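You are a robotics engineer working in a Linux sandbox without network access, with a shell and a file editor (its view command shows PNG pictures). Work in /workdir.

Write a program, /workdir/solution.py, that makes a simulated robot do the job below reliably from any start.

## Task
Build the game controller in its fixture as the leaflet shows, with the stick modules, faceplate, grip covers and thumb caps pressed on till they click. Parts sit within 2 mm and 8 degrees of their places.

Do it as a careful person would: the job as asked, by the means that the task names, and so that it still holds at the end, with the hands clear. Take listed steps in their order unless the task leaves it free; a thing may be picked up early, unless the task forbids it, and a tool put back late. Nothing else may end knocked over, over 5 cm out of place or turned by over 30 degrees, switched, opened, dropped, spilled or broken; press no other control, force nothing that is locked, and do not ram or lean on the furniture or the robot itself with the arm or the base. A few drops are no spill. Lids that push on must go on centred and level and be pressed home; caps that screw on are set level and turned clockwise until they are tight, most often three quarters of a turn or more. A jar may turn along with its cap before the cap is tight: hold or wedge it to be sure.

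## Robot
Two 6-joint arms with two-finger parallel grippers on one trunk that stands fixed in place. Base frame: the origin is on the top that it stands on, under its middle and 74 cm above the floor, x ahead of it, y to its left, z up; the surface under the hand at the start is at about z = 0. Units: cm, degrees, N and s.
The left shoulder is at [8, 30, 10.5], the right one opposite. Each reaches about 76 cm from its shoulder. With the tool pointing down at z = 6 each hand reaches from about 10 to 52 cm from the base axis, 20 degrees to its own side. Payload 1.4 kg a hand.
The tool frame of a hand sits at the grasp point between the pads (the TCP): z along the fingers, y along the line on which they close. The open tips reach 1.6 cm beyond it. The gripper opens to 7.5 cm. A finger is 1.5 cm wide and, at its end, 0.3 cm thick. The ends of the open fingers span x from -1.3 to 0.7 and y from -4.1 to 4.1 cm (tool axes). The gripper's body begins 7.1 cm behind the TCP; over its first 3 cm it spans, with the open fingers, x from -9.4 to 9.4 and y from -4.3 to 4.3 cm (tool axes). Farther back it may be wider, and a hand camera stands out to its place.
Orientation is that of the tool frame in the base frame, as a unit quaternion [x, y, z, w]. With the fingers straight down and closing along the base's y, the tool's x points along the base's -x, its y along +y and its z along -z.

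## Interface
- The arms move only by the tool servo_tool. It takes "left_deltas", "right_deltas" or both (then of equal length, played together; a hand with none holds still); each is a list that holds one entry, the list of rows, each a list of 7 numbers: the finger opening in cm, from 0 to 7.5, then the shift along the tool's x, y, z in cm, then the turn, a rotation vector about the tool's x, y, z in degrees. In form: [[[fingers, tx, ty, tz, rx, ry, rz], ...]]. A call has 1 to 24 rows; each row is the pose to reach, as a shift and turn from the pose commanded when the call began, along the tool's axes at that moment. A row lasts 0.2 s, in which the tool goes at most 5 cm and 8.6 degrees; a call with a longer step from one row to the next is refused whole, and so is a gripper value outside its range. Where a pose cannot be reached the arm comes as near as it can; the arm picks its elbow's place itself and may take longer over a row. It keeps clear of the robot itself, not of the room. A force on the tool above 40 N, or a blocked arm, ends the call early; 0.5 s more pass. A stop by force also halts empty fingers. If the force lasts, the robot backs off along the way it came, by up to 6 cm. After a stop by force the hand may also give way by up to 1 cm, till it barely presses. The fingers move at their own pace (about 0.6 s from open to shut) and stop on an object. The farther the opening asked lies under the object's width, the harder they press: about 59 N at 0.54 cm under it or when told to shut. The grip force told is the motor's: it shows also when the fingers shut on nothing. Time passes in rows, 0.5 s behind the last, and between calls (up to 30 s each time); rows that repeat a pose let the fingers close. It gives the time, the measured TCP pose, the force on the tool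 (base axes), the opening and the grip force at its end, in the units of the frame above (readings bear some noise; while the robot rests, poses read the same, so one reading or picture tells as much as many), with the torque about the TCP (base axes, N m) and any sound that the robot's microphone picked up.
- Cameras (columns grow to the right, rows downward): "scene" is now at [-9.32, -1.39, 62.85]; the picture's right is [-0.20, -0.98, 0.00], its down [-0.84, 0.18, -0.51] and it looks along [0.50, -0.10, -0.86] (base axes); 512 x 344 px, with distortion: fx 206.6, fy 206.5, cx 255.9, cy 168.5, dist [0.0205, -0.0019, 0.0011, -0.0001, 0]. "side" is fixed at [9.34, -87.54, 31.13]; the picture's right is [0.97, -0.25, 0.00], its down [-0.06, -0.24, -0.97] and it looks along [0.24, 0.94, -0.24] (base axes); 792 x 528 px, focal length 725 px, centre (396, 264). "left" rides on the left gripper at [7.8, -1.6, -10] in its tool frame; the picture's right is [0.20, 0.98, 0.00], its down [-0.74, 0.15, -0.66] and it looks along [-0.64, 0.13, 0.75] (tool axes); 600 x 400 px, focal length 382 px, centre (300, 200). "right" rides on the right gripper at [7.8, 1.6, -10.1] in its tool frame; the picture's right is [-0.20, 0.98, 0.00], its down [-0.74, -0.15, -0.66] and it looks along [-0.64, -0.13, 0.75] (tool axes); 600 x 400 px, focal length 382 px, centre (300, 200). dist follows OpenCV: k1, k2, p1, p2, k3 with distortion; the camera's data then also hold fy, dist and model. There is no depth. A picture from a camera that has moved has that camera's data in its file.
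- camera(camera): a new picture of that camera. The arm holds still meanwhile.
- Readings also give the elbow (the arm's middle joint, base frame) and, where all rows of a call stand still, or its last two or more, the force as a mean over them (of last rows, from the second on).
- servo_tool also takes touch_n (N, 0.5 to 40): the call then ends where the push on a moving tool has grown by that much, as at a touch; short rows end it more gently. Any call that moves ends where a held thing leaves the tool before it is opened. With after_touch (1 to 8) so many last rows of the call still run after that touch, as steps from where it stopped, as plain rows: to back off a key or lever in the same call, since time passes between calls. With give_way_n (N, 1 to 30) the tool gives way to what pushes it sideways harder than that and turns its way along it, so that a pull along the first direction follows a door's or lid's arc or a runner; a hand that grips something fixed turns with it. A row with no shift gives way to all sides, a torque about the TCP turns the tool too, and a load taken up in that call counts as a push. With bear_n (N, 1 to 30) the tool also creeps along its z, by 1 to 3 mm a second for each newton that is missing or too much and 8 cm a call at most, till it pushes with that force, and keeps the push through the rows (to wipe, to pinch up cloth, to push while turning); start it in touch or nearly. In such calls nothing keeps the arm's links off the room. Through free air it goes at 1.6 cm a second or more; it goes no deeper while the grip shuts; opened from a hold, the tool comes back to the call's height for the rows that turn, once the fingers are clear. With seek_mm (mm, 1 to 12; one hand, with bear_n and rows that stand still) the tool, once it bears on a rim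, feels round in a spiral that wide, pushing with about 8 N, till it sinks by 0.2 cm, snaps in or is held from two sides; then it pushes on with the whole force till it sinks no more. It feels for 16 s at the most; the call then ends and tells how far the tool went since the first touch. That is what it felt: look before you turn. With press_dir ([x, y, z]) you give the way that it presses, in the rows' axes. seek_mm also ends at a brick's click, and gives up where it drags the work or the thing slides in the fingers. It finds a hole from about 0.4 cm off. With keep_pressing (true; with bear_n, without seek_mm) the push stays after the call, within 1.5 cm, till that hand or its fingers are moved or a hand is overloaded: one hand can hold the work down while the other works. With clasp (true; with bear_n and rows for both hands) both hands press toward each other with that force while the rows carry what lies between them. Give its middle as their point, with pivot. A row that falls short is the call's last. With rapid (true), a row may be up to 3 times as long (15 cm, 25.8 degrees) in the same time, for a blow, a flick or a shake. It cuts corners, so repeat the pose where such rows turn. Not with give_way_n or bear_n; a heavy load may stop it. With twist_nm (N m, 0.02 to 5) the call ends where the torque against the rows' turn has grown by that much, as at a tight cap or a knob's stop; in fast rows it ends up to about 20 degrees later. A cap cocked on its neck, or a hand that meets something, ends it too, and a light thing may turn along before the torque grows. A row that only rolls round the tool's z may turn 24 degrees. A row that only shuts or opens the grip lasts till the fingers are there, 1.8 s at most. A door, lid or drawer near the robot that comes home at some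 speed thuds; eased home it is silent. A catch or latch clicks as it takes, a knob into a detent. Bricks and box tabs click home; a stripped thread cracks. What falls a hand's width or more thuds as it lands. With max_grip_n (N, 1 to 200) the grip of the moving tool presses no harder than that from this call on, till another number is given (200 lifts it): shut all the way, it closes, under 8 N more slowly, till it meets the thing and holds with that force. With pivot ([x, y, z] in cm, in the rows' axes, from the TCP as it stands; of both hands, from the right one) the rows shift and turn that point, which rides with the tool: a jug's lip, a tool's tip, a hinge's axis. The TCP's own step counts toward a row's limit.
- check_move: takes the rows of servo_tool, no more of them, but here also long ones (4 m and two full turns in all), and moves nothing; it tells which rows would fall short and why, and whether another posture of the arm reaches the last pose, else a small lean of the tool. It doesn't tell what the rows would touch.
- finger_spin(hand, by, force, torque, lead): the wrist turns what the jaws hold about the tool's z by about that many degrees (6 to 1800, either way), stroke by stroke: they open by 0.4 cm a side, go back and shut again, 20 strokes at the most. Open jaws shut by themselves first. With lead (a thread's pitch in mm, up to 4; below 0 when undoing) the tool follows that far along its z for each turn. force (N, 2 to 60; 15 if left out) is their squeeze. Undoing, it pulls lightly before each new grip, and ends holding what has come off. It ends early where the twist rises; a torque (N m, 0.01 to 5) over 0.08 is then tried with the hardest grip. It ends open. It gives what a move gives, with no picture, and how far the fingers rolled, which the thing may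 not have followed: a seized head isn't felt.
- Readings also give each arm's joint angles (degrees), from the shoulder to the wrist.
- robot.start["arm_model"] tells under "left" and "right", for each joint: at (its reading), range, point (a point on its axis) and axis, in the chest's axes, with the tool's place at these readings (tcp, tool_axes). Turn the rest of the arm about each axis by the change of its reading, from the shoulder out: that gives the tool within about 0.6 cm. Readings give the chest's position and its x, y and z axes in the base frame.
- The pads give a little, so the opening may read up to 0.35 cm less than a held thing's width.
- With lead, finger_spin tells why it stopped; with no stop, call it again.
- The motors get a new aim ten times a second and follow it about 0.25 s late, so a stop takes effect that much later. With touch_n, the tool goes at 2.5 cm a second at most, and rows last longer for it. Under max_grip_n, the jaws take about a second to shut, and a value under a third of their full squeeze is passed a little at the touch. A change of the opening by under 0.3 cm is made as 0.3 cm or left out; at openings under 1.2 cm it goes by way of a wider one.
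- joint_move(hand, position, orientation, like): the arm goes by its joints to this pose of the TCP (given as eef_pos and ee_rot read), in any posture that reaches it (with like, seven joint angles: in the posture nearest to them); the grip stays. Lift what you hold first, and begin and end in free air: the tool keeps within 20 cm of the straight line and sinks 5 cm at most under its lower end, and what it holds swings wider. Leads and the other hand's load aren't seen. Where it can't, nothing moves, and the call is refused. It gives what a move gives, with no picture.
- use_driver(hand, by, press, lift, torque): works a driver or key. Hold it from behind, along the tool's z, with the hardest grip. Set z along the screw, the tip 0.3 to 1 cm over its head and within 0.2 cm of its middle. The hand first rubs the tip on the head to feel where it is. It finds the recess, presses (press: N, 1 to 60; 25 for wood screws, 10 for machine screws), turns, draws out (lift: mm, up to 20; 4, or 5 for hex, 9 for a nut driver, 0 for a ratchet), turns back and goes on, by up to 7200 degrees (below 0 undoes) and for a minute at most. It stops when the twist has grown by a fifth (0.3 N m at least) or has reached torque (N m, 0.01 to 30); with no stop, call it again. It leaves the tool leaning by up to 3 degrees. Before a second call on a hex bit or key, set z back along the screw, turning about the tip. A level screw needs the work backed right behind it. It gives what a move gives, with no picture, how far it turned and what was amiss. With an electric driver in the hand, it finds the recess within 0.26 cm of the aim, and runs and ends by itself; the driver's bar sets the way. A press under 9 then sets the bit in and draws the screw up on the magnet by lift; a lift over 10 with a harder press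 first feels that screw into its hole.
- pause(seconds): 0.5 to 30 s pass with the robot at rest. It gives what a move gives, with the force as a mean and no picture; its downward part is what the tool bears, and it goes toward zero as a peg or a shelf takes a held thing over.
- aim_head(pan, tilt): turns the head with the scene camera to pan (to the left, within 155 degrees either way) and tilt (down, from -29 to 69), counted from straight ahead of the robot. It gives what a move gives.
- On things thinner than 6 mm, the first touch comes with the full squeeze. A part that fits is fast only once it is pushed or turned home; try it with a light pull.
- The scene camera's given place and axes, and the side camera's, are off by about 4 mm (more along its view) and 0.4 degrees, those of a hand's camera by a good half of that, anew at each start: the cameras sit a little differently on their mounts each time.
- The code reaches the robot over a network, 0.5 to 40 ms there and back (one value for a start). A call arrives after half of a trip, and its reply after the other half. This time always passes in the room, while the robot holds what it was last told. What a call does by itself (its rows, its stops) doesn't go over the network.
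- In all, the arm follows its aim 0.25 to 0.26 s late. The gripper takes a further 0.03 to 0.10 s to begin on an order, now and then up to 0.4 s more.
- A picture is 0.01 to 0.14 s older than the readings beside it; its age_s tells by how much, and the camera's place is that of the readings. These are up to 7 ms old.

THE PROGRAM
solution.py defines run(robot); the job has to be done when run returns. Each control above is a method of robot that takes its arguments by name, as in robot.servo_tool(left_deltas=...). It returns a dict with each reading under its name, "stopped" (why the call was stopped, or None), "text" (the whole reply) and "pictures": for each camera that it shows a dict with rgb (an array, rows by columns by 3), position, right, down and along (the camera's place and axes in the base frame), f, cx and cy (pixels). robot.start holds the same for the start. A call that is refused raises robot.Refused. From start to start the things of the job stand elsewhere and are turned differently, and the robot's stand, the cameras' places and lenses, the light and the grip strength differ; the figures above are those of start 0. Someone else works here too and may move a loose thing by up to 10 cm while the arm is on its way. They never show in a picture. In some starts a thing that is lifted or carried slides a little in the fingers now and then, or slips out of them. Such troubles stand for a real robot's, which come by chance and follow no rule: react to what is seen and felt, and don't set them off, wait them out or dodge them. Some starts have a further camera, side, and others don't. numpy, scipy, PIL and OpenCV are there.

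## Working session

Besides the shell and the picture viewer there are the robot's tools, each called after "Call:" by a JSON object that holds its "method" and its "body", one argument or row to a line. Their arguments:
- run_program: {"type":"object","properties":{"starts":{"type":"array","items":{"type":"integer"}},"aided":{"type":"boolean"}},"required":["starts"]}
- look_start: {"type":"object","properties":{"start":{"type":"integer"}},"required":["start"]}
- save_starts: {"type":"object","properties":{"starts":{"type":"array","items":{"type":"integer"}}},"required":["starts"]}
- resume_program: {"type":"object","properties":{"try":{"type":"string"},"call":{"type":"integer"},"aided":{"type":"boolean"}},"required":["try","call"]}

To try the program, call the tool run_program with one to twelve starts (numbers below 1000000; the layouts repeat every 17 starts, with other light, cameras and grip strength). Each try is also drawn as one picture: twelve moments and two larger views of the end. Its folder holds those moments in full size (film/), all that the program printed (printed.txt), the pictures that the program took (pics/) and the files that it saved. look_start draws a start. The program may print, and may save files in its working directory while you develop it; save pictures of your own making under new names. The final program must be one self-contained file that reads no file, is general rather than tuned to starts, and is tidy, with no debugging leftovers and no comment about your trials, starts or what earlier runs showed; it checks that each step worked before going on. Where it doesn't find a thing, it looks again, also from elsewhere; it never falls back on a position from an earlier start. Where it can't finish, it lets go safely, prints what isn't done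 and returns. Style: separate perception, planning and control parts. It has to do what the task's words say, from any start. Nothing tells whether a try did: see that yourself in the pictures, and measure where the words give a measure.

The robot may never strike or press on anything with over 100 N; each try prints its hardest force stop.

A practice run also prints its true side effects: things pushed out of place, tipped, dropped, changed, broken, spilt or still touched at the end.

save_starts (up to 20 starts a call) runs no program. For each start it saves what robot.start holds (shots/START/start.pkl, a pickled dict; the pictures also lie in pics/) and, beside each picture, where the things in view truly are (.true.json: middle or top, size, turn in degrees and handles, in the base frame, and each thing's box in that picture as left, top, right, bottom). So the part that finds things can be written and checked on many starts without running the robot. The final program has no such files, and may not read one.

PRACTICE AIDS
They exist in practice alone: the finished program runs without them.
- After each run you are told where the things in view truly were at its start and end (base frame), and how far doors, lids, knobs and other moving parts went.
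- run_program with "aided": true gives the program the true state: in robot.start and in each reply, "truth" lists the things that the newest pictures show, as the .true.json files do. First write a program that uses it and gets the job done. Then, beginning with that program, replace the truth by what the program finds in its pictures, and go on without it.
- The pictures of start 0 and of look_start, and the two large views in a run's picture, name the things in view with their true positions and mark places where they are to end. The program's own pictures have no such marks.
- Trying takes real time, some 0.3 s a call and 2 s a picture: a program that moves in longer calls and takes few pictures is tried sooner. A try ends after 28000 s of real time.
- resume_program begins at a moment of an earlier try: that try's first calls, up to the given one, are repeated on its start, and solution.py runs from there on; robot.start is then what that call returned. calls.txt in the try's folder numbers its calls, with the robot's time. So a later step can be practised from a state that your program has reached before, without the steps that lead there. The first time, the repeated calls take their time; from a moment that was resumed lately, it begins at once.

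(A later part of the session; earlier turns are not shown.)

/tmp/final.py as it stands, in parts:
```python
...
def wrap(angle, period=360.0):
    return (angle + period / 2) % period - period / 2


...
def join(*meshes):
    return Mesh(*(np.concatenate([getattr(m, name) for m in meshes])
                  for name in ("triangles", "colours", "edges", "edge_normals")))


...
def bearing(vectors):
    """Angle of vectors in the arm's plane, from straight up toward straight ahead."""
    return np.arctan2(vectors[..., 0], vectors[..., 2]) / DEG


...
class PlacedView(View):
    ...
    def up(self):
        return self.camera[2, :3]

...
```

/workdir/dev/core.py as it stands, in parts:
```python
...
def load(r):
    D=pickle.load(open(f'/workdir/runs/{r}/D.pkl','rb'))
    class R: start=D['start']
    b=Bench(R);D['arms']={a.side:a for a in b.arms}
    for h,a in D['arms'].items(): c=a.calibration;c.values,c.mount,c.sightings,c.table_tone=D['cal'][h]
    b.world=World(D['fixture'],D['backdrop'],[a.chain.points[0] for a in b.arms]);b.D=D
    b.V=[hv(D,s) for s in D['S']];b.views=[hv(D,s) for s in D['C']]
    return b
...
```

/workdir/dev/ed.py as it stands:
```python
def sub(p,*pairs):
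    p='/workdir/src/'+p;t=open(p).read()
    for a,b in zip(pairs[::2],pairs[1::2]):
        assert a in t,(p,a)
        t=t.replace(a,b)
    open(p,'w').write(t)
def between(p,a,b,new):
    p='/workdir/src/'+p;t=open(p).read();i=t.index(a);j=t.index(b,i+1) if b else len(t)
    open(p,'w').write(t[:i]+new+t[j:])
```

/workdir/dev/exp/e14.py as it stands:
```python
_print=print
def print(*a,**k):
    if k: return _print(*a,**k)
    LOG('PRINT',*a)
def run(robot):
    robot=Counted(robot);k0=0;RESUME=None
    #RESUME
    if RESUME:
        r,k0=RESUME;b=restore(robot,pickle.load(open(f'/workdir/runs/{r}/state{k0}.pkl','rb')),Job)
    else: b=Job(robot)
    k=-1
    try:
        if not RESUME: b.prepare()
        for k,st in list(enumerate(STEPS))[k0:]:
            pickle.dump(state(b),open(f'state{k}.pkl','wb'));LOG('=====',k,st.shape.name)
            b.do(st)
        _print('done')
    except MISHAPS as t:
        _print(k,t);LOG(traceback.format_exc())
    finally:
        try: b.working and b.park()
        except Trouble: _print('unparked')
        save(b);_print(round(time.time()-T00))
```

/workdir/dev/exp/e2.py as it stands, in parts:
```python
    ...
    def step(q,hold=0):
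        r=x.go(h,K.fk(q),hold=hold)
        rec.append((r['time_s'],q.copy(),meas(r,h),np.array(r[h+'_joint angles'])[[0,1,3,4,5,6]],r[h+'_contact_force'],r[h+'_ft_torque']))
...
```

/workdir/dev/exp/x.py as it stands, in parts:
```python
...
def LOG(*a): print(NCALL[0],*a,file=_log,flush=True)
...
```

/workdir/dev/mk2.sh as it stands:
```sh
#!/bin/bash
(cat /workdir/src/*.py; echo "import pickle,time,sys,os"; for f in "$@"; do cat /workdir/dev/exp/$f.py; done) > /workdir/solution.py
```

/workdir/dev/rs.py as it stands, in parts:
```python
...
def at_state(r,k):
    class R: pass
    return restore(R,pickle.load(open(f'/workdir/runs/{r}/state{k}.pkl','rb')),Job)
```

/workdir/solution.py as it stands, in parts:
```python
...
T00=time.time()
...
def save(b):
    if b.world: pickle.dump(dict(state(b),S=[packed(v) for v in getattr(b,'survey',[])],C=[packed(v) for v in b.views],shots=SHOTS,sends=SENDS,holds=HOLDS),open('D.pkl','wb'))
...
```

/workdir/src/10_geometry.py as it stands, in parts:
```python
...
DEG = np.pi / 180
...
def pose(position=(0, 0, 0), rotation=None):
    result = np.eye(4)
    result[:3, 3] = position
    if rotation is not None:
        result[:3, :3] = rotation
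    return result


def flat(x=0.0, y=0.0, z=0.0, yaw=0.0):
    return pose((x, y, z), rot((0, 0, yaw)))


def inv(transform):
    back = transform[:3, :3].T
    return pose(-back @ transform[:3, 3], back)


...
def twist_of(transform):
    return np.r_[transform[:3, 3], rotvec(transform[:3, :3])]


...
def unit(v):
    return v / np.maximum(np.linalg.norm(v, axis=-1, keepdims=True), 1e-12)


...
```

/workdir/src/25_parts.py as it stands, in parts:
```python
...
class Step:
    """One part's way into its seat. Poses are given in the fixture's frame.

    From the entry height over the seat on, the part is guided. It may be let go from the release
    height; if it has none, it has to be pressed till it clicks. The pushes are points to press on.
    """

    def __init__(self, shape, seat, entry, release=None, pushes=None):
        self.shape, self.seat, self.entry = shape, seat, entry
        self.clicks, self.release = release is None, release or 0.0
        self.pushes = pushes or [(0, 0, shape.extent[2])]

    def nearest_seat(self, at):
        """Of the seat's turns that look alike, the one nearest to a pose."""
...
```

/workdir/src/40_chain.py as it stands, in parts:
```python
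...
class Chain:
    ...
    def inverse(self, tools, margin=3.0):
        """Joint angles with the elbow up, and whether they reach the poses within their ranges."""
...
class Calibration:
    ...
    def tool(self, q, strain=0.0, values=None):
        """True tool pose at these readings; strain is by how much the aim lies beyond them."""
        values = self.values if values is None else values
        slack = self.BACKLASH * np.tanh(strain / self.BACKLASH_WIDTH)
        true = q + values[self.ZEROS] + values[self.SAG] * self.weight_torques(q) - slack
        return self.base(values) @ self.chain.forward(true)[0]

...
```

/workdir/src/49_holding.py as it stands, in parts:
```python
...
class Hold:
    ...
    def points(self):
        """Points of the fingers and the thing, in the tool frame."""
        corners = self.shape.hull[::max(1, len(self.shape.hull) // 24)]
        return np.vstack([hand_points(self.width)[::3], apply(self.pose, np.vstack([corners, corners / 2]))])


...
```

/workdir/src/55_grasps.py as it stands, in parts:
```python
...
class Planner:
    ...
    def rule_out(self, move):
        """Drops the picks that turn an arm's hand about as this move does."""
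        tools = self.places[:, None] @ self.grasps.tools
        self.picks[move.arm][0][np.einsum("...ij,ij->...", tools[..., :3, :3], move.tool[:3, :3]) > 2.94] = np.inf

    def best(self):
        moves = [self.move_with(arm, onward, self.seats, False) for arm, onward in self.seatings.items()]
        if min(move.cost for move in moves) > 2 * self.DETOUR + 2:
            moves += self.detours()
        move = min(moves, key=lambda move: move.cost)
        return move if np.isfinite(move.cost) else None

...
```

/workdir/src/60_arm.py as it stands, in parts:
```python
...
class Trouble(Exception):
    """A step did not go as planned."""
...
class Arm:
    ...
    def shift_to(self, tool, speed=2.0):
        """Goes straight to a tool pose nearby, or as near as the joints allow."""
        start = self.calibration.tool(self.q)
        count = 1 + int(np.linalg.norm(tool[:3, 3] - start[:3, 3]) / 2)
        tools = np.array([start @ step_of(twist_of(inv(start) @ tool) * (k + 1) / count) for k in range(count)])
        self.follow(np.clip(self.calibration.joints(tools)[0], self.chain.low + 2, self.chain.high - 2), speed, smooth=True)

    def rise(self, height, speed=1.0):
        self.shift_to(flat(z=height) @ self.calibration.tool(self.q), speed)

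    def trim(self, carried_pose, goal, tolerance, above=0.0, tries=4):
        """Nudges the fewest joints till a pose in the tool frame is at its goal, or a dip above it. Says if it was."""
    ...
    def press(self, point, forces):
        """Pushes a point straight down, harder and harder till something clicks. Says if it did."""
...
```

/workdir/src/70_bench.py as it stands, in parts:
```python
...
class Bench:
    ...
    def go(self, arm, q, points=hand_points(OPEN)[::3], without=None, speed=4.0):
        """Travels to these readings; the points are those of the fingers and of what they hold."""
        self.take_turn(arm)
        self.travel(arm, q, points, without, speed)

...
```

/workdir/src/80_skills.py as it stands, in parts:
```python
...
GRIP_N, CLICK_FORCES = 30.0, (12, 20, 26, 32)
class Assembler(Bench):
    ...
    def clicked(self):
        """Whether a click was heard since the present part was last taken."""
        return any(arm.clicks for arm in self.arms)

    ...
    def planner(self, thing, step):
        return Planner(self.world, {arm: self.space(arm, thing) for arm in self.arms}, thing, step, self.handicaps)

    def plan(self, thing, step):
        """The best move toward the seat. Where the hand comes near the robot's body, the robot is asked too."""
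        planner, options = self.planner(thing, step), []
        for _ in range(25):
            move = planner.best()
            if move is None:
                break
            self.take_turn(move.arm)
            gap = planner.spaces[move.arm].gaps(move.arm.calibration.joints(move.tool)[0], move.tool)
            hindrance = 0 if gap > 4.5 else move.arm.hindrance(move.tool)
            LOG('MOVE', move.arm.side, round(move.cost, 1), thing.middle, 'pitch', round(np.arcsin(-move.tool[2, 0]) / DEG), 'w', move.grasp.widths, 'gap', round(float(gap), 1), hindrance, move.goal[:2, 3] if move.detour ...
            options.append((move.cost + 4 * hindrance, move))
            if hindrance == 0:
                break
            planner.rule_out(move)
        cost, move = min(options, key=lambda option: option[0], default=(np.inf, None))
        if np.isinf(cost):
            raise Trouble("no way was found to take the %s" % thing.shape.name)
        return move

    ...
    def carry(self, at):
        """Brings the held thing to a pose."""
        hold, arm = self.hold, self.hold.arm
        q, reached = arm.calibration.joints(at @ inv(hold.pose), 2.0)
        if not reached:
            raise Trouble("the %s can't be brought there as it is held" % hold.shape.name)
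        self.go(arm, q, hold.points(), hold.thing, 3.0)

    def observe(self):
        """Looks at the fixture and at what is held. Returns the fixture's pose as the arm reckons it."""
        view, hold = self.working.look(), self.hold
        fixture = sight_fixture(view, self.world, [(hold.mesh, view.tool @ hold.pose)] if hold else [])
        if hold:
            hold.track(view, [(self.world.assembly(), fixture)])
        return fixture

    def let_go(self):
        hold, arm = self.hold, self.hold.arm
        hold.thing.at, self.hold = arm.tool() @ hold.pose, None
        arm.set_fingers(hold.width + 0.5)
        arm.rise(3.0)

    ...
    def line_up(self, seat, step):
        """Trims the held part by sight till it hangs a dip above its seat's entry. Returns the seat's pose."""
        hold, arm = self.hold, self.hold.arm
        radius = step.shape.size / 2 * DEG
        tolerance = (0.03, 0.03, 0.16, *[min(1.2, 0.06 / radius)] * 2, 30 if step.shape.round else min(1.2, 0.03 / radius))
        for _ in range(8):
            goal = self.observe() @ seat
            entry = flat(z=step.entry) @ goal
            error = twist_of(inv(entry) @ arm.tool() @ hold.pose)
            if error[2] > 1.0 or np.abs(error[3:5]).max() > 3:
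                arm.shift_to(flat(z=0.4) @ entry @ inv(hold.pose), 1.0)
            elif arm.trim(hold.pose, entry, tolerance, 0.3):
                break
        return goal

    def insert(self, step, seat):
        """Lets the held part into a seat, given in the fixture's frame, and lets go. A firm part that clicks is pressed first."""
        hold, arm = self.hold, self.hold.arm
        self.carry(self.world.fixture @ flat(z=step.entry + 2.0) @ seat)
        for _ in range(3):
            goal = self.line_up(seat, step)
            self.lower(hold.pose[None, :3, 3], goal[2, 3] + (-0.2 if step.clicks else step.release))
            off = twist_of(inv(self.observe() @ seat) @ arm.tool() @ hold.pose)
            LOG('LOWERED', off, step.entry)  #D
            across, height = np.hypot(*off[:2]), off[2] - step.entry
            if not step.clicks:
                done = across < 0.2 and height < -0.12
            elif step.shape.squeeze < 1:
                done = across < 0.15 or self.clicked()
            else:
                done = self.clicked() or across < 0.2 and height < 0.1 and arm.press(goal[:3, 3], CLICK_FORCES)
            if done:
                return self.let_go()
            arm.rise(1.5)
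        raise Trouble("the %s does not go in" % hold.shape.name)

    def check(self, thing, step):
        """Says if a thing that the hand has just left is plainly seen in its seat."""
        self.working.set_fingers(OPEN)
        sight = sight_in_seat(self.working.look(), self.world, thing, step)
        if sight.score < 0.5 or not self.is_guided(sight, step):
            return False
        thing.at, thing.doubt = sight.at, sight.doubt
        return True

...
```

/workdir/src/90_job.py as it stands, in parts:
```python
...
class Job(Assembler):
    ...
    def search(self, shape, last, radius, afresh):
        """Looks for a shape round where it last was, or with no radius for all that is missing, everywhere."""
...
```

```bash
cd /workdir/runs; for r in 026_* 027_*; do awk -v r=$r '/=====/{k=$3; n=$4" "$5} /LOWERED/{ if(k>=17) print r, k, $0} /CHECK/{ if(k>=17) print "        ", $0} /snap/{ if(k>=17) print "         snap", $1} / grip /{if(k>=17) print "       ",$0}' $r/log.txt | cut -c1-130; done | head -120
```

```text
        1144 grip 1.6 1.77 0.7
026_start37 17 1181 LOWERED [-0.03  0.04  0.01  1.03  1.33  1.09] 0.7
         1185 CHECK 0.77 0.98 [ 0.    0.    0.04 -0.73 -0.01  0.1 ] [0.77 0.68]
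         snap 1198
        1217 grip 1.6 1.77 1.7
026_start37 18 1240 LOWERED [-0.02  0.06 -0.06  1.68  2.19 -1.05] 0.7
         1244 CHECK 0.71 0.93 [ 0.    0.01 -0.03  1.18  0.44 -0.18] [0.71 0.66]
         snap 1257
        1123 grip 1.43 1.77 3.6
026_start38 17 1159 LOWERED [-0.02  0.05 -0.06  2.03  1.79 -0.87] 0.7
         1163 CHECK 0.75 0.98 [ 0.    0.    0.01 -0.64 -0.14  0.08] [0.75 0.66]
         snap 1175
        1200 grip 1.56 1.77 1.4
026_start38 18 1241 LOWERED [-0.02 -0.04  0.2   1.4  -1.49 -0.06] 0.7
         1245 CHECK 0.75 0.98 [ 0.    0.02  0.08 -1.41  0.3  -0.  ] [0.75 0.71]
         snap 1261
        1187 grip 1.59 1.77 1.1
026_start40 17 1213 LOWERED [-0.05  0.01  0.13 -0.8   0.8   1.17] 0.7
         1217 CHECK 0.89 0.98 [ 0.    0.    0.07 -0.34  0.25 -0.06] [0.89 0.8 ]
         snap 1232
        1256 grip 1.58 1.77 1.3
026_start40 18 1306 LOWERED [-0.07 -0.   -0.04  0.66  2.21 -1.27] 0.7
         1310 CHECK 0.71 0.97 [ 0.01  0.   -0.01 -0.01  0.48 -0.01] [0.71 0.63]
         snap 1326
        1408 grip 1.58 1.77 1.6
026_start41 17 1429 LOWERED [ 0.01  0.09 -0.07  1.81 -1.56 -1.39] 0.7
         1433 CHECK 0.86 0.98 [ 0.   -0.01  0.02 -0.57  0.04 -0.15] [0.86 0.7 ]
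         snap 1448
        1467 grip 1.62 1.77 1.0
026_start41 18 1508 LOWERED [-0.05  0.03  0.05 -0.44  2.23 -0.62] 0.7
         1512 CHECK 0.8 0.9 [ 0.01 -0.    0.04  1.18 -0.1  -0.04] [0.8  0.59]
         snap 1525
        1216 grip 1.56 1.77 1.5
027_start43 17 1252 LOWERED [-0.02  0.05 -0.01  0.45  1.04 -0.11] 0.7
         1256 CHECK 0.85 0.98 [ 0.   -0.    0.01 -0.44  0.28  0.22] [0.85 0.73]
         snap 1276
        1300 grip 1.39 1.77 3.9
027_start43 18 1348 LOWERED [-0.02  0.07  0.07  0.6   1.72 -0.91] 0.7
         1352 CHECK 0.75 0.97 [-0.   -0.    0.09  0.27 -0.24 -0.17] [0.75 0.68]
         snap 1370
        1289 grip 1.58 1.77 1.8
027_start45 17 1329 LOWERED [ 0.02  0.07  0.16  1.32  1.95 -1.27] 0.7
         1333 CHECK 0.85 0.98 [-0.   -0.    0.04 -0.24 -0.16 -0.15] [0.85 0.71]
         snap 1354
        1376 grip 1.55 1.77 1.5
027_start45 18 1405 LOWERED [-0.02  0.02 -0.03  0.8   2.01 -0.89] 0.7
         1409 CHECK 0.77 0.97 [-0.01  0.    0.02  0.03 -0.81 -0.11] [0.77 0.68]
         snap 1424
        1090 grip 1.58 1.77 1.5
027_start46 17 1111 LOWERED [ 0.01  0.08  0.04  0.86  2.36 -2.05] 0.7
         1115 CHECK 0.8 0.98 [ 0.    0.    0.05 -0.19  0.12 -0.17] [0.8  0.73]
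         snap 1131
        1150 grip 1.58 1.77 1.1
027_start46 18 1172 LOWERED [-0.01  0.04  0.04  0.22  1.96 -0.09] 0.7
         1176 CHECK 0.79 0.9 [ 0.   -0.    0.06  0.43 -0.11 -0.03] [0.79 0.57]
         snap 1192
        1592 grip 1.6 1.77 1.8
027_start47 17 1618 LOWERED [ 0.06  0.04  0.02 -1.25 -1.23 -4.65] 0.7
         1622 CHECK 0.89 0.98 [-0.   -0.01  0.03 -0.05 -0.17  0.05] [0.89 0.77]
         snap 1634
        1657 grip 1.4 1.77 3.5
027_start47 18 1672 LOWERED [-0.06 -0.02 -0.1   0.06  1.61 -0.24] 0.7
         1676 CHECK 0.73 0.97 [ 0.   -0.    0.06  0.31  0.09  0.05] [0.73 0.66]
         snap 1691
        970 grip 1.49 1.77 3.2
027_start49 17 994 LOWERED [-0.03  0.05 -0.06  0.9   1.7  -0.22] 0.7
         998 CHECK 0.77 0.98 [-0.   -0.    0.04 -0.56 -0.44  0.27] [0.77 0.66]
         snap 1012
        1028 grip 1.62 1.77 1.6
027_start49 18 1055 LOWERED [ 0.07  0.07 -0.    0.31 -2.75  2.15] 0.7
         1059 CHECK 0.8 0.96 [-0.   -0.    0.04  0.24  0.12 -0.01] [0.8  0.69]
         snap 1072
        1201 grip 1.57 1.77 2.0
027_start57 17 1249 LOWERED [0.   0.34 0.23 0.7  1.08 0.13] 0.7
027_start57 17 1278 LOWERED [-0.05  0.85 -0.06  6.45  2.02  2.42] 0.7
027_start57 17 1300 LOWERED [-0.1   0.3  -0.13  1.09  1.17  0.95] 0.7
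        1337 grip 1.57 1.77 1.9
027_start57 17 1389 LOWERED [-0.06  0.16  0.09  2.16  1.49  0.78] 0.7
027_start57 17 1406 LOWERED [-0.07  0.16  0.1   2.04  2.04  2.46] 0.7
027_start57 17 1442 LOWERED [-0.07  0.15  0.1   0.98  1.26  5.72] 0.7
        1488 grip 1.6 1.77 1.2
        1516 grip 1.57 1.77 1.4
027_start57 17 1566 LOWERED [-0.    0.13  0.13  0.01 -2.2   1.45] 0.7
         1570 CHECK 0.85 0.97 [ 0.   -0.    0.04  0.01  0.11  0.1 ] [0.85 0.72]
         snap 1582
        1605 grip 1.57 1.77 1.8
027_start57 18 1642 LOWERED [-0.05 -0.02  0.08 -2.32  1.14  0.31] 0.7
         1646 CHECK 0.74 0.98 [0.01 0.   0.03 0.09 0.08 0.19] [0.74 0.67]
         snap 1666
```

```bash
cd /workdir/dev; cat > /tmp/st.py <<'E'
import sys,re,glob,pickle,numpy as np
np.set_printoptions(precision=2,suppress=True,linewidth=200)
for f in [f for a in ('024','025','026','027') for f in sorted(glob.glob(f'/workdir/runs/{a}*/log.txt'))]:
    try: S=pickle.load(open(f.replace('log.txt',sorted(glob.glob(f.replace('log.txt','state*.pkl')))[0].split('/')[-1]),'rb'))
    except Exception as e: continue
    F=S['fixture'];side=None
    for l in open(f):
        if '=====' in l: n=' '.join(l.split()[3:])
        if ' MOVE ' in l: side=l.split()[2]
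        m=re.search(r'LOWERED \[(.*?)\] (.*)',l)
        if m:
            o=np.array(m[1].split(),float);e=float(m[2])
            if e>0.6 and 'cap' not in n and o[2]>e-0.32:
                base=np.array([8,30 if side=='left' else -30]);d=base-F[:2,3];r=np.linalg.norm(d);d=F[:2,:2].T@d/r
                print(f.split('/')[-2],l.split()[0],n,side,o,e,'to base',d,round(r))
E
python3 /tmp/st.py
```

```text
024_start39 553 shoulder button right [-0.04 -0.01  0.48 -0.09  1.53 -0.13] 0.71 to base [-0.86 -0.51] 27
025_start36 460 shoulder button right [-0.01  0.    0.53 -0.19  0.77 -0.12] 0.71 to base [-0.85 -0.52] 27
025_start36 990 yellow face button right [-0.02 -0.02  1.09  0.17  1.63 -0.29] 1.29 to base [-0.85 -0.52] 27
025_start36 1080 blue face button right [-0.    0.02  1.09  1.33 -0.05  1.59] 1.29 to base [-0.85 -0.52] 27
025_start52 983 shoulder button right [ 0.01 -0.01  0.48 -0.78  0.49 -0.22] 0.71 to base [-0.85 -0.52] 27
025_start52 1676 green face button right [ 0.   -0.01  1.05  0.14 -0.79 -1.13] 1.29 to base [-0.85 -0.52] 27
025_start52 1717 blue face button right [-0.    0.06  1.08  3.91  0.14 -0.61] 1.29 to base [-0.85 -0.52] 27
025_start52 1917 direction pad right [-0.01  0.02  1.13  0.51  0.46 -0.19] 1.29 to base [-0.85 -0.52] 27
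025_start56 392 shoulder button right [ 0.    0.    0.56 -0.8   0.96  0.58] 0.71 to base [-0.87 -0.5 ] 27
025_start56 516 shoulder button right [-0.06 -0.02  0.45  0.01  0.89  1.05] 0.71 to base [-0.87 -0.5 ] 27
026_start37 347 shoulder button left [-0.07  0.02  0.46 -0.19  1.57  0.51] 0.71 to base [-0.81  0.58] 28
026_start38 913 red face button right [ 0.   -0.    1.13 -0.16 -0.99  0.4 ] 1.29 to base [-0.47 -0.88] 50
026_start38 1052 direction pad right [-0.08 -0.03  1.36 -0.31 -1.18 -1.05] 1.29 to base [-0.47 -0.88] 50
026_start40 374 shoulder button left [-0.01 -0.02  0.51  0.37  0.75  0.52] 0.71 to base [-0.67  0.74] 34
026_start40 1115 centre button left [ 0.02 -0.08  0.98  0.7   0.2  -0.56] 1.25 to base [-0.67  0.74] 34
026_start51 360 shoulder button right [-0.05 -0.03  0.55 -0.7   0.74  0.28] 0.71 to base [-0.68 -0.73] 33
026_start51 570 shoulder button left [ 0.   -0.16  1.43  1.65  1.56 -0.08] 0.71 to base [-0.54  0.84] 42
026_start51 613 shoulder button left [-0.25  0.02  1.4   0.35  0.77 -0.4 ] 0.71 to base [-0.54  0.84] 42
026_start51 656 shoulder button left [-0.19  0.02  1.39  0.79  1.59 -0.54] 0.71 to base [-0.54  0.84] 42
026_start51 740 shoulder button right [-0.07 -0.09  1.56 -1.31 -0.02  0.08] 0.71 to base [-0.68 -0.73] 33
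026_start51 783 shoulder button right [-0.35 -0.3   1.57 -1.36  1.08  0.35] 0.71 to base [-0.68 -0.73] 33
026_start51 826 shoulder button right [-0.34 -0.29  1.58 -1.83  1.11  0.22] 0.71 to base [-0.68 -0.73] 33
026_start51 930 shoulder button left [-0.06  0.06  1.52  1.78 -0.64 -0.21] 0.71 to base [-0.54  0.84] 42
026_start51 973 shoulder button left [-0.33  0.27  1.53  1.97  0.79  0.03] 0.71 to base [-0.54  0.84] 42
026_start51 1018 shoulder button left [-0.32  0.26  1.52  2.48  0.5  -0.13] 0.71 to base [-0.54  0.84] 42
026_start51 1108 shoulder button right [-0.29 -0.14  1.53  0.02  0.87  0.04] 0.71 to base [-0.68 -0.73] 33
026_start51 1151 shoulder button right [-0.44 -0.33  1.56 -0.08  1.23  0.02] 0.71 to base [-0.68 -0.73] 33
026_start51 1194 shoulder button right [-0.39 -0.33  1.57 -0.03  1.38 -0.47] 0.71 to base [-0.68 -0.73] 33
026_start51 1276 shoulder button left [-0.02 -0.25  1.57  0.99  0.75 -0.22] 0.71 to base [-0.54  0.84] 42
026_start51 1321 shoulder button left [-0.28 -0.25  1.56  1.24  0.16 -0.34] 0.71 to base [-0.54  0.84] 42
026_start51 1366 shoulder button left [-0.26 -0.3   1.56  1.16  0.14 -0.14] 0.71 to base [-0.54  0.84] 42
027_start43 850 yellow face button right [ 0.01  0.09  1.27  1.14  1.72 -1.23] 1.29 to base [-0.57 -0.82] 42
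027_start43 926 green face button right [ 0.02  0.03  1.08  0.02 -0.92 -0.79] 1.29 to base [-0.57 -0.82] 42
027_start43 1142 centre button left [-0.05  0.04  1.07  0.52  0.8  -0.15] 1.25 to base [-0.68  0.74] 35
027_start44 405 shoulder button right [-0.02 -0.04  0.58 -0.9   0.12 -0.09] 0.71 to base [-0.72 -0.69] 34
027_start45 494 shoulder button right [ 0.06 -0.2   0.55 -1.43  0.33 -0.68] 0.71 to base [-0.57 -0.82] 41
027_start45 1114 blue face button right [-0.01 -0.04  1.07  0.84  0.68  0.5 ] 1.29 to base [-0.57 -0.82] 41
027_start46 969 red face button right [-0.01 -0.03  1.05  0.79 -0.7  -0.48] 1.29 to base [-0.71 -0.71] 33
027_start47 625 circuit board left [-0.04 -0.2   1.1  -0.07  0.54 -0.04] 1.03 to base [-0.68  0.74] 34
027_start47 1397 red face button right [-0.11  0.23  1.23  2.43 -1.48 -0.93] 1.29 to base [-0.56 -0.83] 42
027_start47 1442 red face button right [ 0.03 -0.    1.04  2.62 -1.93  3.77] 1.29 to base [-0.56 -0.83] 42
027_start47 1566 direction pad right [-0.   -0.11  1.06  0.19  1.42  0.23] 1.29 to base [-0.56 -0.83] 42
027_start50 494 shoulder button left [-0.16 -0.07  0.73  0.5   1.24  0.18] 0.71 to base [-0.5   0.87] 48
027_start50 639 circuit board left [-0.1   0.16  1.08  0.12  0.19  0.01] 1.03 to base [-0.5   0.87] 48
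027_start50 1100 green face button right [-0.01 -0.01  1.05  0.75 -1.07 -0.24] 1.29 to base [-0.78 -0.62] 30
027_start57 425 shoulder button right [-0.25 -0.23  0.74 -0.35  1.51  0.63] 0.71 to base [-0.58 -0.82] 42
```

```bash
cd /workdir; cat src/40_chain.py; cat src/50_space.py; cat dev/rs.py; cat dev/p5.py
```

```text
# =====================================================================================
# Perception, part 2: the arm's kinematics, and how the true arm differs from its readings
# =====================================================================================

JOINTS = [0, 1, 3, 4, 5, 6]


def turns(axis, angles):
    """Rotation matrices about one axis."""
    cross, angles = skew(axis), np.asarray(angles)[..., None, None] * DEG
    return np.eye(3) + np.sin(angles) * cross + (1 - np.cos(angles)) * (cross @ cross)


def bearing(vectors):
    """Angle of vectors in the arm's plane, from straight up toward straight ahead."""
    return np.arctan2(vectors[..., 0], vectors[..., 2]) / DEG


class Chain:
    """A turning base, three pitch joints, a wrist and a roll. Works on stacks of poses."""

    def __init__(self, model, chest):
        self.low, self.high = np.array(model["range"], float)[JOINTS].T
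        self.zero = np.array(model["at"], float)[JOINTS]
        self.points = apply(chest, np.array(model["point"], float)[JOINTS])
        self.axes = unit(np.array(model["axis"], float)[JOINTS]) @ chest[:3, :3].T
        self.tool = chest @ pose(model["tcp"], Rotation.from_matrix(np.array(model["tool_axes"]).T).as_matrix())
        square = self.zero * (0, 1, 1, 1, 0, 0) + (0, 0, 0, 0, 90, 0)
        self.tool, self.points, self.axes = self.forward(square)
        self.zero = square
        self.wrist = self.points[5] + self.axes[5] * (self.axes[5] @ (self.points[4] - self.points[5]))

    def forward(self, q):
        """The tool's pose, and a point and the direction of each joint's axis."""
        change = np.asarray(q, float) - self.zero
        stack = change.shape[:-1]
        turn, shift = np.broadcast_to(np.eye(3), stack + (3, 3)), np.zeros(stack + (3,))
        points, axes = np.zeros(stack + (6, 3)), np.zeros(stack + (6, 3))
        for k in range(6):
            points[..., k, :], axes[..., k, :] = turn @ self.points[k] + shift, turn @ self.axes[k]
            turn = turn @ turns(self.axes[k], change[..., k])
            shift = points[..., k, :] - turn @ self.points[k]
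        tool = np.zeros(stack + (4, 4))
        tool[..., :3, :3], tool[..., :3, 3], tool[..., 3, 3] = turn @ self.tool[:3, :3], turn @ self.tool[:3, 3] + shift, 1
        return tool, points, axes

    def jacobian(self, q, point=None):
        """Shift of a point that rides with the tool, and turn, for a degree of each joint."""
        tool, points, axes = self.forward(q)
        point = tool[:3, 3] if point is None else point
        return np.vstack([np.cross(axes, point - points).T * DEG, axes.T])

    def inverse(self, tools, margin=3.0):
        """Joint angles with the elbow up, and whether they reach the poses within their ranges."""
        motion = tools @ inv(self.tool)
        wrist = motion[..., :3, :3] @ self.wrist + motion[..., :3, 3] - self.points[0]
        base = np.arctan2(wrist[..., 1], wrist[..., 0]) / DEG * self.axes[0, 2]
        back = turns(self.axes[0], -base)
        wrist, turn = (back @ wrist[..., None])[..., 0] + self.points[0], back @ motion[..., :3, :3]
        pointing = turn @ self.axes[5]
        swing = np.arcsin(np.clip(pointing[..., 1] * np.cross(self.axes[4], self.axes[5])[1], -1, 1)) / DEG
        pitch = wrap(bearing(pointing) - bearing(self.axes[5]))
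        rest = turns(self.axes[4], -swing) @ turns(self.axes[1], -pitch) @ turn @ self.axes[4]
        roll = np.arctan2(rest @ np.cross(self.axes[5], self.axes[4]), rest @ self.axes[4]) / DEG
        reach = wrist - turns(self.axes[1], pitch) @ (self.wrist - self.points[3]) - self.points[1]
        upper, lower = self.points[2] - self.points[1], self.points[3] - self.points[2]
        a, b, c = np.hypot(*upper[::2]), np.hypot(*lower[::2]), np.hypot(reach[..., 0], reach[..., 2])
        cosine = (c ** 2 - a ** 2 - b ** 2) / (2 * a * b)
        bend = np.arccos(np.clip(cosine, -1, 1))
        shoulder = bearing(reach) - np.arctan2(b * np.sin(bend), a + b * np.cos(bend)) / DEG - bearing(upper)
        elbow = bend / DEG - wrap(bearing(lower) - bearing(upper))
        q = self.zero + np.stack([base, shoulder, elbow, pitch - shoulder - elbow, swing, roll], -1)
        return q, (cosine < 0.94) & ((q > self.low + margin) & (q < self.high - margin)).all(-1)

    def joints_of(self, reply, side):
        """Joint angles that agree with both the rounded joint readings and the finer pose readings."""
        q = np.array(reply[side + "_joint angles"], float)[JOINTS]
        jacobian, weight = self.jacobian(q), np.repeat([0.012, 0.06], 3) ** -2.0
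        error = offset_between(self.forward(q)[0], read_pose(reply, side))
        return q + np.linalg.solve((jacobian.T * weight) @ jacobian + np.eye(6) / 0.03 ** 2, (jacobian.T * weight) @ error)


def read_pose(reply, side):
    return pose(reply[side + "_eef_pos"], Rotation.from_quat(reply[side + "_ee_rot"]).as_matrix())


def camera_pose(picture):
    axes = np.array([picture["right"], picture["down"], picture["along"]], float).T
    return pose(picture["position"], Rotation.from_matrix(axes).as_matrix())


def offset_between(start, end):
    """Shift and turn, in the outer axes, from one pose to another."""
    return np.r_[end[:3, 3] - start[:3, 3], rotvec(end[:3, :3] @ start[:3, :3].T)]


class Calibration:
    """Turns joint readings into the true poses of tool and camera, learnt from sightings."""

    BACKLASH = np.array([0.18, 0.06, 0.04, 0.06, 0.10, 0.09])
    BACKLASH_WIDTH = np.array([0.2, 0.6, 0.5, 0.4, 0.4, 0.4])
    BASE, ZEROS, SAG, MOUNT = slice(0, 6), slice(6, 12), slice(12, 18), slice(18, 24)
    USUAL = np.r_[np.zeros(12), 0, 0.05, 0, 0.6, 0.9, 0, np.zeros(6)]
    SPREAD = np.r_[2, 2, 0.6, 1, 1.5, 1, np.full(6, 2.0), 0, 0.03, 0.08, 0.25, 0.15, 0, 0.04, 0.04, 0.04, 0.2, 0.2, 0.2]
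    NOISE = np.array([0.04, 0.04, 0.03, 0.11, 0.11, 0.11])

    def __init__(self, chain, mount):
        self.chain, self.mount = chain, mount
        self.values = self.USUAL.copy()
        self.sightings, self.table_tone = [], None

    def weight_torques(self, q):
        tool, points, axes = self.chain.forward(q)
        middles = (points[..., 1:4, :] + points[..., 2:5, :]) / 2
        hand = tool[..., :3, :3] @ (-4.5, 0, -10) + tool[..., :3, 3]
        torques = np.zeros(np.shape(q))
        for carriers, newtons, centre in ((2, 12, middles[..., 0, :]), (3, 10, middles[..., 1, :]),
                                          (4, 4.5, middles[..., 2, :]), (6, 9, hand)):
            lever = (centre[..., None, :] - points) / 100
            torque = newtons * (lever[..., 0] * axes[..., 1] - lever[..., 1] * axes[..., 0])
            torques[..., :carriers] += torque[..., :carriers]
        return torques

    def base(self, values):
        foot = pose(self.chain.points[0])
        return foot @ step_of(values[self.BASE]) @ inv(foot)

    def tool(self, q, strain=0.0, values=None):
        """True tool pose at these readings; strain is by how much the aim lies beyond them."""
        values = self.values if values is None else values
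        slack = self.BACKLASH * np.tanh(strain / self.BACKLASH_WIDTH)
        true = q + values[self.ZEROS] + values[self.SAG] * self.weight_torques(q) - slack
        return self.base(values) @ self.chain.forward(true)[0]

    def camera(self, values=None):
        """The camera's pose in the tool frame."""
        return self.mount @ step_of((self.values if values is None else values)[self.MOUNT])

    def joints(self, tools, margin=4.0):
        """Readings at which the tool truly has these poses, and whether they can be reached."""
        true, reached = self.chain.inverse(inv(self.base(self.values)) @ tools, -10)
        q = true - self.values[self.ZEROS] - self.values[self.SAG] * self.weight_torques(true)
        return q, reached & ((q > self.chain.low + margin) & (q < self.chain.high - margin)).all(-1)

    def learn(self, q, strain, camera, covariance):
        """Notes a true camera pose, with its covariance in the camera's own axes."""
        whitening = np.linalg.cholesky(np.linalg.inv(covariance + spread(*self.NOISE))).T
        self.sightings.append((q, strain, inv(camera), whitening))

    def solve(self):
        q, strain, seen, whitening = (np.array(column) for column in zip(*self.sightings))
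        free = self.SPREAD > 0

        def values_of(x):
            values = self.USUAL.copy()
            values[free] += x * self.SPREAD[free]
            return values

        def residuals(x):
            values = values_of(x)
            error = seen @ self.tool(q, strain, values) @ self.camera(values)
            error = np.c_[error[:, :3, 3], rotvec(error[:, :3, :3])]
            return np.r_[(whitening @ error[..., None]).ravel(), x]

        start = (self.values - self.USUAL)[free] / self.SPREAD[free]
        self.values = values_of(least_squares(residuals, start, loss="soft_l1", f_scale=2.0, max_nfev=12).x)
# =====================================================================================
# Planning, part 1: the room that the arms have
# =====================================================================================

DOWN = np.diag([-1.0, 1.0, -1.0])
PART_HEIGHT = 2.0


def finger_points():
    points = []
    for z in (TIP, 1.2, 0.8, 0.3, -0.3, -1.2, -2.2, -3.3, -5.2, -7.6):
        back, front, inner, outer = (np.interp(z, FINGER_SECTIONS[:, 0], column) for column in FINGER_SECTIONS.T[1:])
        count = 2 + int((front - back) / (0.35 if z > -1 else 1.2))
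        points += [(x, y, z) for x in np.linspace(back, front, count) for y in (inner, outer)]
    return np.array(points)


FINGER_POINTS = finger_points()
BODY_POINTS = np.array([(x, y, z) for z in (-7.1, -10.0, -13.0) for x in np.linspace(-9.4, 4.6, 6) for y in (-4.3, 0, 4.3)]
                       + [(x, y, z) for x, z in ((7.8, -8.5), (9.4, -10.0), (7.8, -11.6)) for y in (-3.0, 0, 3.0)])
HAND_BALLS = np.array([(x, y, -6.6, 1.1) for x in (-7, 0) for y in (-6.8, 6.8)] + [(0, 0, 0, 2.9), (-4.5, 0, -17, 3.6)])


def hand_points(opening):
    one = FINGER_POINTS + (0, opening / 2, 0)
    return np.vstack([one, one * (1, -1, 1)])


class Space:
    """One arm's room: the table's height map, grown by margins for fingers, hand and links, and the robot's body."""

    def __init__(self, arm, other, heights):
        coarse = heights.reshape(CELLS[0] // 5, 5, CELLS[1] // 5, 5).max((1, 3))
        self.close = cv2.dilate(heights, disc(2)), CELL
        self.near = cv2.dilate(coarse, disc(2)), COARSE
        self.far = cv2.dilate(coarse, disc(9)), COARSE
        tool, joints, _ = other.chain.forward(other.park)
        spine = np.vstack([joints[0] * (1, 1, 0), joints[1:4], tool[:3, 3]])
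        self.arm, self.capsules = arm, [(np.zeros(3), np.array([0, 0, TALL]), 2.0), *zip(spine, spine[1:], (5, 5, 5, 11))]

    @staticmethod
    def over(layer, points):
        """How far the lowest of each set of points is above a layer."""
        heights, size = layer
        return (points[..., 2] - heights[cells_of(points, size)]).min(-1)

    def gaps(self, q, tools):
        """Roughly how far the arm keeps from the robot's body; far below zero if its bulk meets the things."""
        read, joints, _ = self.arm.chain.forward(q)
        links = np.concatenate([joints[..., 2:, :], (joints[..., 1:3, :] + joints[..., 2:4, :]) / 2], -2)
        balls = np.vstack([HAND_BALLS, np.r_[self.arm.calibration.mount[:3, 3] - (0.3, 0, 1), 2.1]])
        hand, (base, shoulder, elbow) = carried(read, balls[:, :3]), (joints[..., k:k + 1, :] for k in range(3))
        gaps = [distances(hand, a, b) - radius - balls[:, 3] for a, b, radius in
                [(base * (1, 1, 0), shoulder, 4.6), (shoulder, elbow, 4.7)] + self.capsules]
        gaps += [distances(links, a, b) - radius - 4.0 for a, b, radius in self.capsules]
        clear = (self.over(self.near, carried(tools, BODY_POINTS)) > 1.0) & (self.over(self.far, links) > 5.0)
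        return np.where(clear, np.concatenate(gaps, -1).min(-1), -TALL)

    def is_free(self, q, points, margin=1.2):
        """Whether the arm, with these points in its hand, has room to travel at these readings."""
        tools = self.arm.calibration.tool(q)
        points = carried(tools, points)
        room = np.minimum(self.over(self.near, points), points[..., 2].min(-1) - PART_HEIGHT)
        return (room > margin) & (self.gaps(q, tools) > 2.5 * margin - 2)

    def routes(self, goal, points):
        """Ways to a goal through free air, as joint waypoints, the plainest first."""
        arm = self.arm

        def raised(q, height):
            lifted, reached = arm.calibration.joints(flat(z=height) @ arm.calibration.tool(q))
            return [lifted] if reached else []

        def drawn_in(q):
            return [np.r_[q[0], arm.park[1:5], q[5]]]

        def ways():
            yield []
            for height in (2, 4, 8):
                yield from (raised(arm.q, height) + raised(goal, height), raised(arm.q, height), raised(goal, height))
            for out, back in product(([], raised(arm.q, 3)), ([], raised(goal, 3))):
                for between in (drawn_in(arm.q), drawn_in(goal), drawn_in(arm.q) + drawn_in(goal)):
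                    yield out + between + back
            chance = np.random.default_rng(0)
            for k in range(400):
                near = [q + chance.uniform(0, 0.8) * (drawn_in(q)[0] - q) + chance.normal(0, 10, 6) for q in (arm.q, goal)]
                yield raised(arm.q, 2)[:k % 2] + list(np.clip(near, arm.chain.low + 5, arm.chain.high - 5)) + raised(goal, 2)[:k // 2 % 2]

        for way in ways():
            stops = np.array([arm.q, *way, goal])
            path = np.vstack([np.linspace(a, b, 2 + int(np.abs(b - a).max() / 1.5)) for a, b in zip(stops, stops[1:])])
            places = arm.calibration.tool(path)[:, :3, 3]
            from_ends = np.minimum(*(np.linalg.norm(places - places[k], axis=1) for k in (0, -1)))
            free = self.is_free(path, points, np.minimum(from_ends / 4, 1.5))
            leaving = np.logical_and.accumulate(~free & (places[:, 2] - places[0, 2] >= 0.7 * from_ends))
            if (free | leaving | (from_ends < 1.0)).all():
                yield list(stops[1:])


def attitudes(yaws, pitches, rolls=(0,)):
    """Tool orientations: turned from pointing down, and leaning away from the camera by the pitch."""
    return np.array([rot((0, 0, yaw)) @ rot((0, -pitch, 0)) @ rot((roll, 0, 0)) @ DOWN
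                     for yaw in yaws for pitch in pitches for roll in rolls])


def viewpoints(arm, space, point, distances, turns, row=0.18):
    """Readings and tool poses at which the hand's camera has a point in front of the fingers."""
    sight = apply(arm.calibration.camera(), np.outer(distances, unit(np.array([0.0, -row, 1.0]))))
    tools = np.tile(np.eye(4), (len(turns), len(sight), 1, 1))
    tools[..., :3, :3] = turns[:, None]
    tools[..., :3, 3] = point - sight @ np.swapaxes(turns, 1, 2)
    q, reached = arm.calibration.joints(tools.reshape(-1, 4, 4))
    q, tools = q[reached], tools.reshape(-1, 4, 4)[reached]
    free = space.is_free(q, hand_points(7.5)[::3])
    return q[free], tools[free]


def shown_well(view, cameras, points):
    """How well, from 0 to 1, cameras like this view's show points on the table."""
    offsets = points - cameras[:, None, :3, 3]
    local = offsets @ cameras[:, :3, :3]
    x, y = np.moveaxis(np.clip(view.project(local), 0, (view.width - 1, view.height - 1)).astype(int), -1, 0)
    masked = grown(view.hidden | np.pad(np.zeros((view.height - 2, view.width - 2), bool), 1, constant_values=True), 12)
    return ~masked[y, x] * looks_from(-offsets)


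def plan_survey(spaces, view, points, limit, chance):
    """Arms and readings for views that together show these points, each from two sides."""
    turns = attitudes(range(0, 360, 30), (-50, -35, -20, -5, 10), (-25, 0, 25))
    options, quality = [], []
    for (arm, space), point in product(spaces.items(), chance.permutation(points)[:70]):
        q, tools = viewpoints(arm, space, point, (22, 28, 34), turns[chance.random(len(turns)) < 0.4], row=0.3)
        cameras = tools @ arm.calibration.camera()
        chosen = chance.permutation(np.flatnonzero((cameras[:, 2, 2] < -0.5) & (tools[:, 2, 3] > 6)))[:10]
        options += [(arm, each) for each in q[chosen]]
        quality.append(shown_well(view, cameras[chosen], points))
    quality, need, plan = np.concatenate(quality), np.full(len(points), 2.0), []
    while options and len(plan) < limit:
        gains = (need ** 2 - np.maximum(need - quality, 0) ** 2).sum(1)
        best = gains.argmax()
        if gains[best] < 0.025 * len(points):
            break
        plan.append(options[best])
        need, quality[best] = np.maximum(need - quality[best], 0), 0
    return plan
from core import *
exec(open('/workdir/dev/exp/x.py').read().split('def state(b)')[1].join(['def state(b)','']));NCALL=[0]
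def at_state(r,k):
    class R: pass
    return restore(R,pickle.load(open(f'/workdir/runs/{r}/state{k}.pkl','rb')),Job)
import sys,pickle,os
os.chdir('/tmp')
exec(open('/workdir/solution.py').read())
r,k=sys.argv[1],int(sys.argv[2])
D=pickle.load(open(f'/workdir/runs/{r}/state{k}.pkl','rb'))
class R: pass
b=restore(R(),D,Job);st=STEPS[k]
th=next(t for t in b.world.loose if t.shape is st.shape)
p=b.planner(th,st)
for a in b.arms: _print(a.side,'picks',np.isfinite(p.picks[a][0]).sum(),p.picks[a][0].min(),'seat',np.isfinite(p.seatings[a]).sum(),p.seatings[a].min(),'both',(p.picks[a][0].min(0)+p.seatings[a].min(0)).min())
_print(th.at)
G=p.grasps
def desc(k):
    t=G.tools[k];pad=apply(t,PAD_SPOT)
    return f"pad{pad} z{t[:3,2]} y{t[:3,1]} w{G.widths[k]}"
a=b.arms[1]
for k in range(len(G.costs)):
    c,s=p.picks[a][0][:,k].min(),p.seatings[a][:,k].min()
    if np.isfinite(c) or np.isfinite(s): _print(k,desc(k),round(c,1),round(s,1))
```

```bash
cd /workdir/dev; cat > /tmp/a.py <<'E'
from rs import *
b=at_state('027_start50',16)
c=b.arms[0].chain
upper, lower = c.points[2] - c.points[1], c.points[3] - c.points[2]
print(c.low,c.high,c.zero,c.zero[2]-wrap(bearing(lower) - bearing(upper)),np.linalg.norm(upper),np.linalg.norm(lower),c.points)
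E
cp /tmp/a.py ./_a.py; python3 _a.py; grep -n "inverse(" ../src/*.py; grep -n "can't be brought" -B6 ../runs/027_start50/log.txt | grep -v trim | cut -c1-150 | head -30
```

```text
[-148.  -88.    2.  -88.    2. -118.] [173. 118. 175.  88. 178. 118.] [ 0.   24.74 76.99 78.29 90.    0.  ] 13.753790040769289 26.40365315633426 25.216760299451636 [[ 6.    29.99   6.42 ]
 [ 8.    29.988 10.51 ]
 [19.051 29.988 34.49 ]
 [44.252 29.987 35.38 ]
 [48.202 29.993 27.98 ]
 [44.252 29.988 24.46 ]]
../src/40_chain.py:53:    def inverse(self, tools, margin=3.0):
../src/40_chain.py:141:        true, reached = self.chain.inverse(inv(self.base(self.values)) @ tools, -10)
101-306 follow 0.91 [ 0.09 -0.08 -0.09 -0.27 -0.7   0.06]
105-309 grip 4.5 4.6 28.0
106-310 hold 0.93 [ 0.05  0.01 -0.01  0.16 -1.05 -0.19]
107:311 TROUBLE the battery pack can't be brought there as it is held
108-311 MISHAP 
109:311 PRINT Starting again on the battery pack: the battery pack can't be brought there as it is held
--
115-338 follow 0.91 [ 0.06  0.02 -0.04  0.22 -0.58 -0.16]
118-340 grip 4.5 4.6 27.4
119-341 hold 0.94 [-0.03  0.01  0.07  0.11 -1.63  0.07]
120:342 TROUBLE the battery pack can't be brought there as it is held
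121-342 MISHAP 
122:342 PRINT Starting again on the battery pack: the battery pack can't be brought there as it is held
```

```bash
cd /workdir/dev; cat > /tmp/e.py <<'E'
from ed import *
sub('40_chain.py',
"""        self.wrist = self.points[5] + self.axes[5] * (self.axes[5] @ (self.points[4] - self.points[5]))
""","""        self.wrist = self.points[5] + self.axes[5] * (self.axes[5] @ (self.points[4] - self.points[5]))
        self.upper, self.lower = np.diff(self.points[1:4], axis=0)
        self.straight = -wrap(bearing(self.lower) - bearing(self.upper))
        self.low[2] = self.zero[2] + self.straight + 12
""",
"""    def inverse(self, tools, margin=3.0):
        \"\"\"Joint angles with the elbow up, and whether they reach the poses within their ranges.\"\"\"""",
"""    def inverse(self, tools):
        \"\"\"Joint angles with the elbow up. They lie outside their ranges for poses that can't be reached.\"\"\"""",
"""        upper, lower = self.points[2] - self.points[1], self.points[3] - self.points[2]
        a, b, c = np.hypot(*upper[::2]), np.hypot(*lower[::2]), np.hypot(reach[..., 0], reach[..., 2])
        cosine = (c ** 2 - a ** 2 - b ** 2) / (2 * a * b)
        bend = np.arccos(np.clip(cosine, -1, 1))
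""","""        a, b, c = np.hypot(*self.upper[::2]), np.hypot(*self.lower[::2]), np.hypot(reach[..., 0], reach[..., 2])
        bend = np.arccos(np.clip((c ** 2 - a ** 2 - b ** 2) / (2 * a * b), -1, 1))
""",
"/ DEG - bearing(upper)","/ DEG - bearing(self.upper)",
"""        elbow = bend / DEG - wrap(bearing(lower) - bearing(upper))
        q = self.zero + np.stack([base, shoulder, elbow, pitch - shoulder - elbow, swing, roll], -1)
        return q, (cosine < 0.94) & ((q > self.low + margin) & (q < self.high - margin)).all(-1)
""","""        elbow = bend / DEG + self.straight
        return self.zero + np.stack([base, shoulder, elbow, pitch - shoulder - elbow, swing, roll], -1)
""",
"true, reached = self.chain.inverse(inv(self.base(self.values)) @ tools, -10)","true = self.chain.inverse(inv(self.base(self.values)) @ tools)",
"return q, reached & ((q > self.chain.low + margin)","return q, ((q > self.chain.low + margin)")
sub('55_grasps.py',"> 2.94] = np.inf","> 2.985] = np.inf")
sub('25_parts.py',
"""    From the entry height over the seat on, the part is guided. It may be let go from the release
    height; if it has none, it has to be pressed till it clicks. The pushes are points to press on.
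""","""    From the entry height over the seat on, the part is guided; a deep seat narrows again at the end
    of its funnel. The part may be let go from the release height; if it has none, it has to be
    pressed till it clicks. The pushes are points to press on.
""",
"""        self.pushes = pushes or""","""        self.funnel = 0.2 if entry > 0.6 and not self.clicks else 0.0
        self.pushes = pushes or""")
sub('80_skills.py',"for _ in range(25):\n            move = planner.best()","for _ in range(60):\n            move = planner.best()",
"""            entry = flat(z=step.entry) @ goal
            error = twist_of(inv(entry) @ arm.tool() @ hold.pose)
            if error[2] > 1.0 or np.abs(error[3:5]).max() > 3:
                arm.shift_to(flat(z=0.4) @ entry @ inv(hold.pose), 1.0)
            elif arm.trim(hold.pose, entry, tolerance, 0.3):
""","""            error = twist_of(inv(goal) @ arm.tool() @ hold.pose)
            if error[2] > step.entry + 1.0 or np.abs(error[3:5]).max() > 3:
                arm.shift_to(flat(z=step.entry + 0.4) @ goal @ inv(hold.pose), 1.0)
            elif arm.trim(hold.pose, flat(z=step.entry - step.funnel / 2) @ goal, tolerance, 0.3 + step.funnel / 2):
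""")
between('80_skills.py',"    def insert(","    def check(",'''    def insert(self, step, seat):
        """Lets the held part into a seat, given in the fixture's frame, and lets go. A firm part that clicks is pressed first."""
        hold, arm, aside, soft = self.hold, self.hold.arm, np.zeros(2), step.shape.squeeze < 1
        self.carry(self.world.fixture @ flat(z=step.entry + 2.0) @ seat)
        for tries_left in range(4, -1, -1):
            goal = self.line_up(seat @ flat(*aside), step)
            self.lower(hold.pose[None, :3, 3], goal[2, 3] + (0.2 if soft else -0.2 if step.clicks else step.release))
            off = twist_of(inv(self.observe() @ seat) @ arm.tool() @ hold.pose)
            LOG('LOWERED', off, step.entry, aside)  #D
            across, height = np.hypot(*off[:2]), off[2] - step.entry
            if not step.clicks:
                done = across < 0.2 and height < -0.12 - step.funnel * (tries_left > 0)
            elif soft:
                done = across < (0.25 if height < -0.3 else 0.15) or self.clicked()
            else:
                done = self.clicked() or across < 0.2 and height < 0.1 and arm.press(goal[:3, 3], CLICK_FORCES)
            if done:
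                return self.let_go()
            aside = -0.03 * unit(off[:2] + aside)
            arm.rise(min(1.5, 0.7 - height))
        raise Trouble("the %s does not go in" % hold.shape.name)

''')
E
PYTHONPATH=. python3 /tmp/e.py; grep -n "def unit" -A4 ../src/10_geometry.py
```

```text
98:def unit(v):
99-    return v / np.maximum(np.linalg.norm(v, axis=-1, keepdims=True), 1e-12)
100-
101-
102-def spread(*sigmas):
```

```bash
cd /workdir/dev; cat > /tmp/e.py <<'E'
from ed import *
sub('80_skills.py',"""            aside = -0.03 * unit(off[:2] + aside)
            arm.rise(min(1.5, 0.7 - height))
""","""            aside = -0.03 * unit(off[:2])
            arm.rise(1.5)
""")
sub('../dev/exp/e14.py',"save(b);_print(round(time.time()-T00))","save(b);import resource;_print(round(time.time()-T00),resource.getrusage(0).ru_maxrss//1000,'MB')")
E
PYTHONPATH=. python3 /tmp/e.py; ./mk2.sh x e14; sed -i "s/    #RESUME/    RESUME=('027_start50',16)/" ../solution.py; python3 -c "
import pickle;print(pickle.load(open('/workdir/runs/027_start50/state16.pkl','rb'))['call'])"; ls ../runs/027_start50 | grep -v fit_
```

```text
1291
D.pkl
calls.txt
film
film.png
log.txt
pics
printed.txt
solution.py
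state0.pkl
state1.pkl
state10.pkl
state11.pkl
state12.pkl
state13.pkl
state14.pkl
state15.pkl
state16.pkl
state2.pkl
state3.pkl
state4.pkl
state5.pkl
state6.pkl
state7.pkl
state8.pkl
state9.pkl
```

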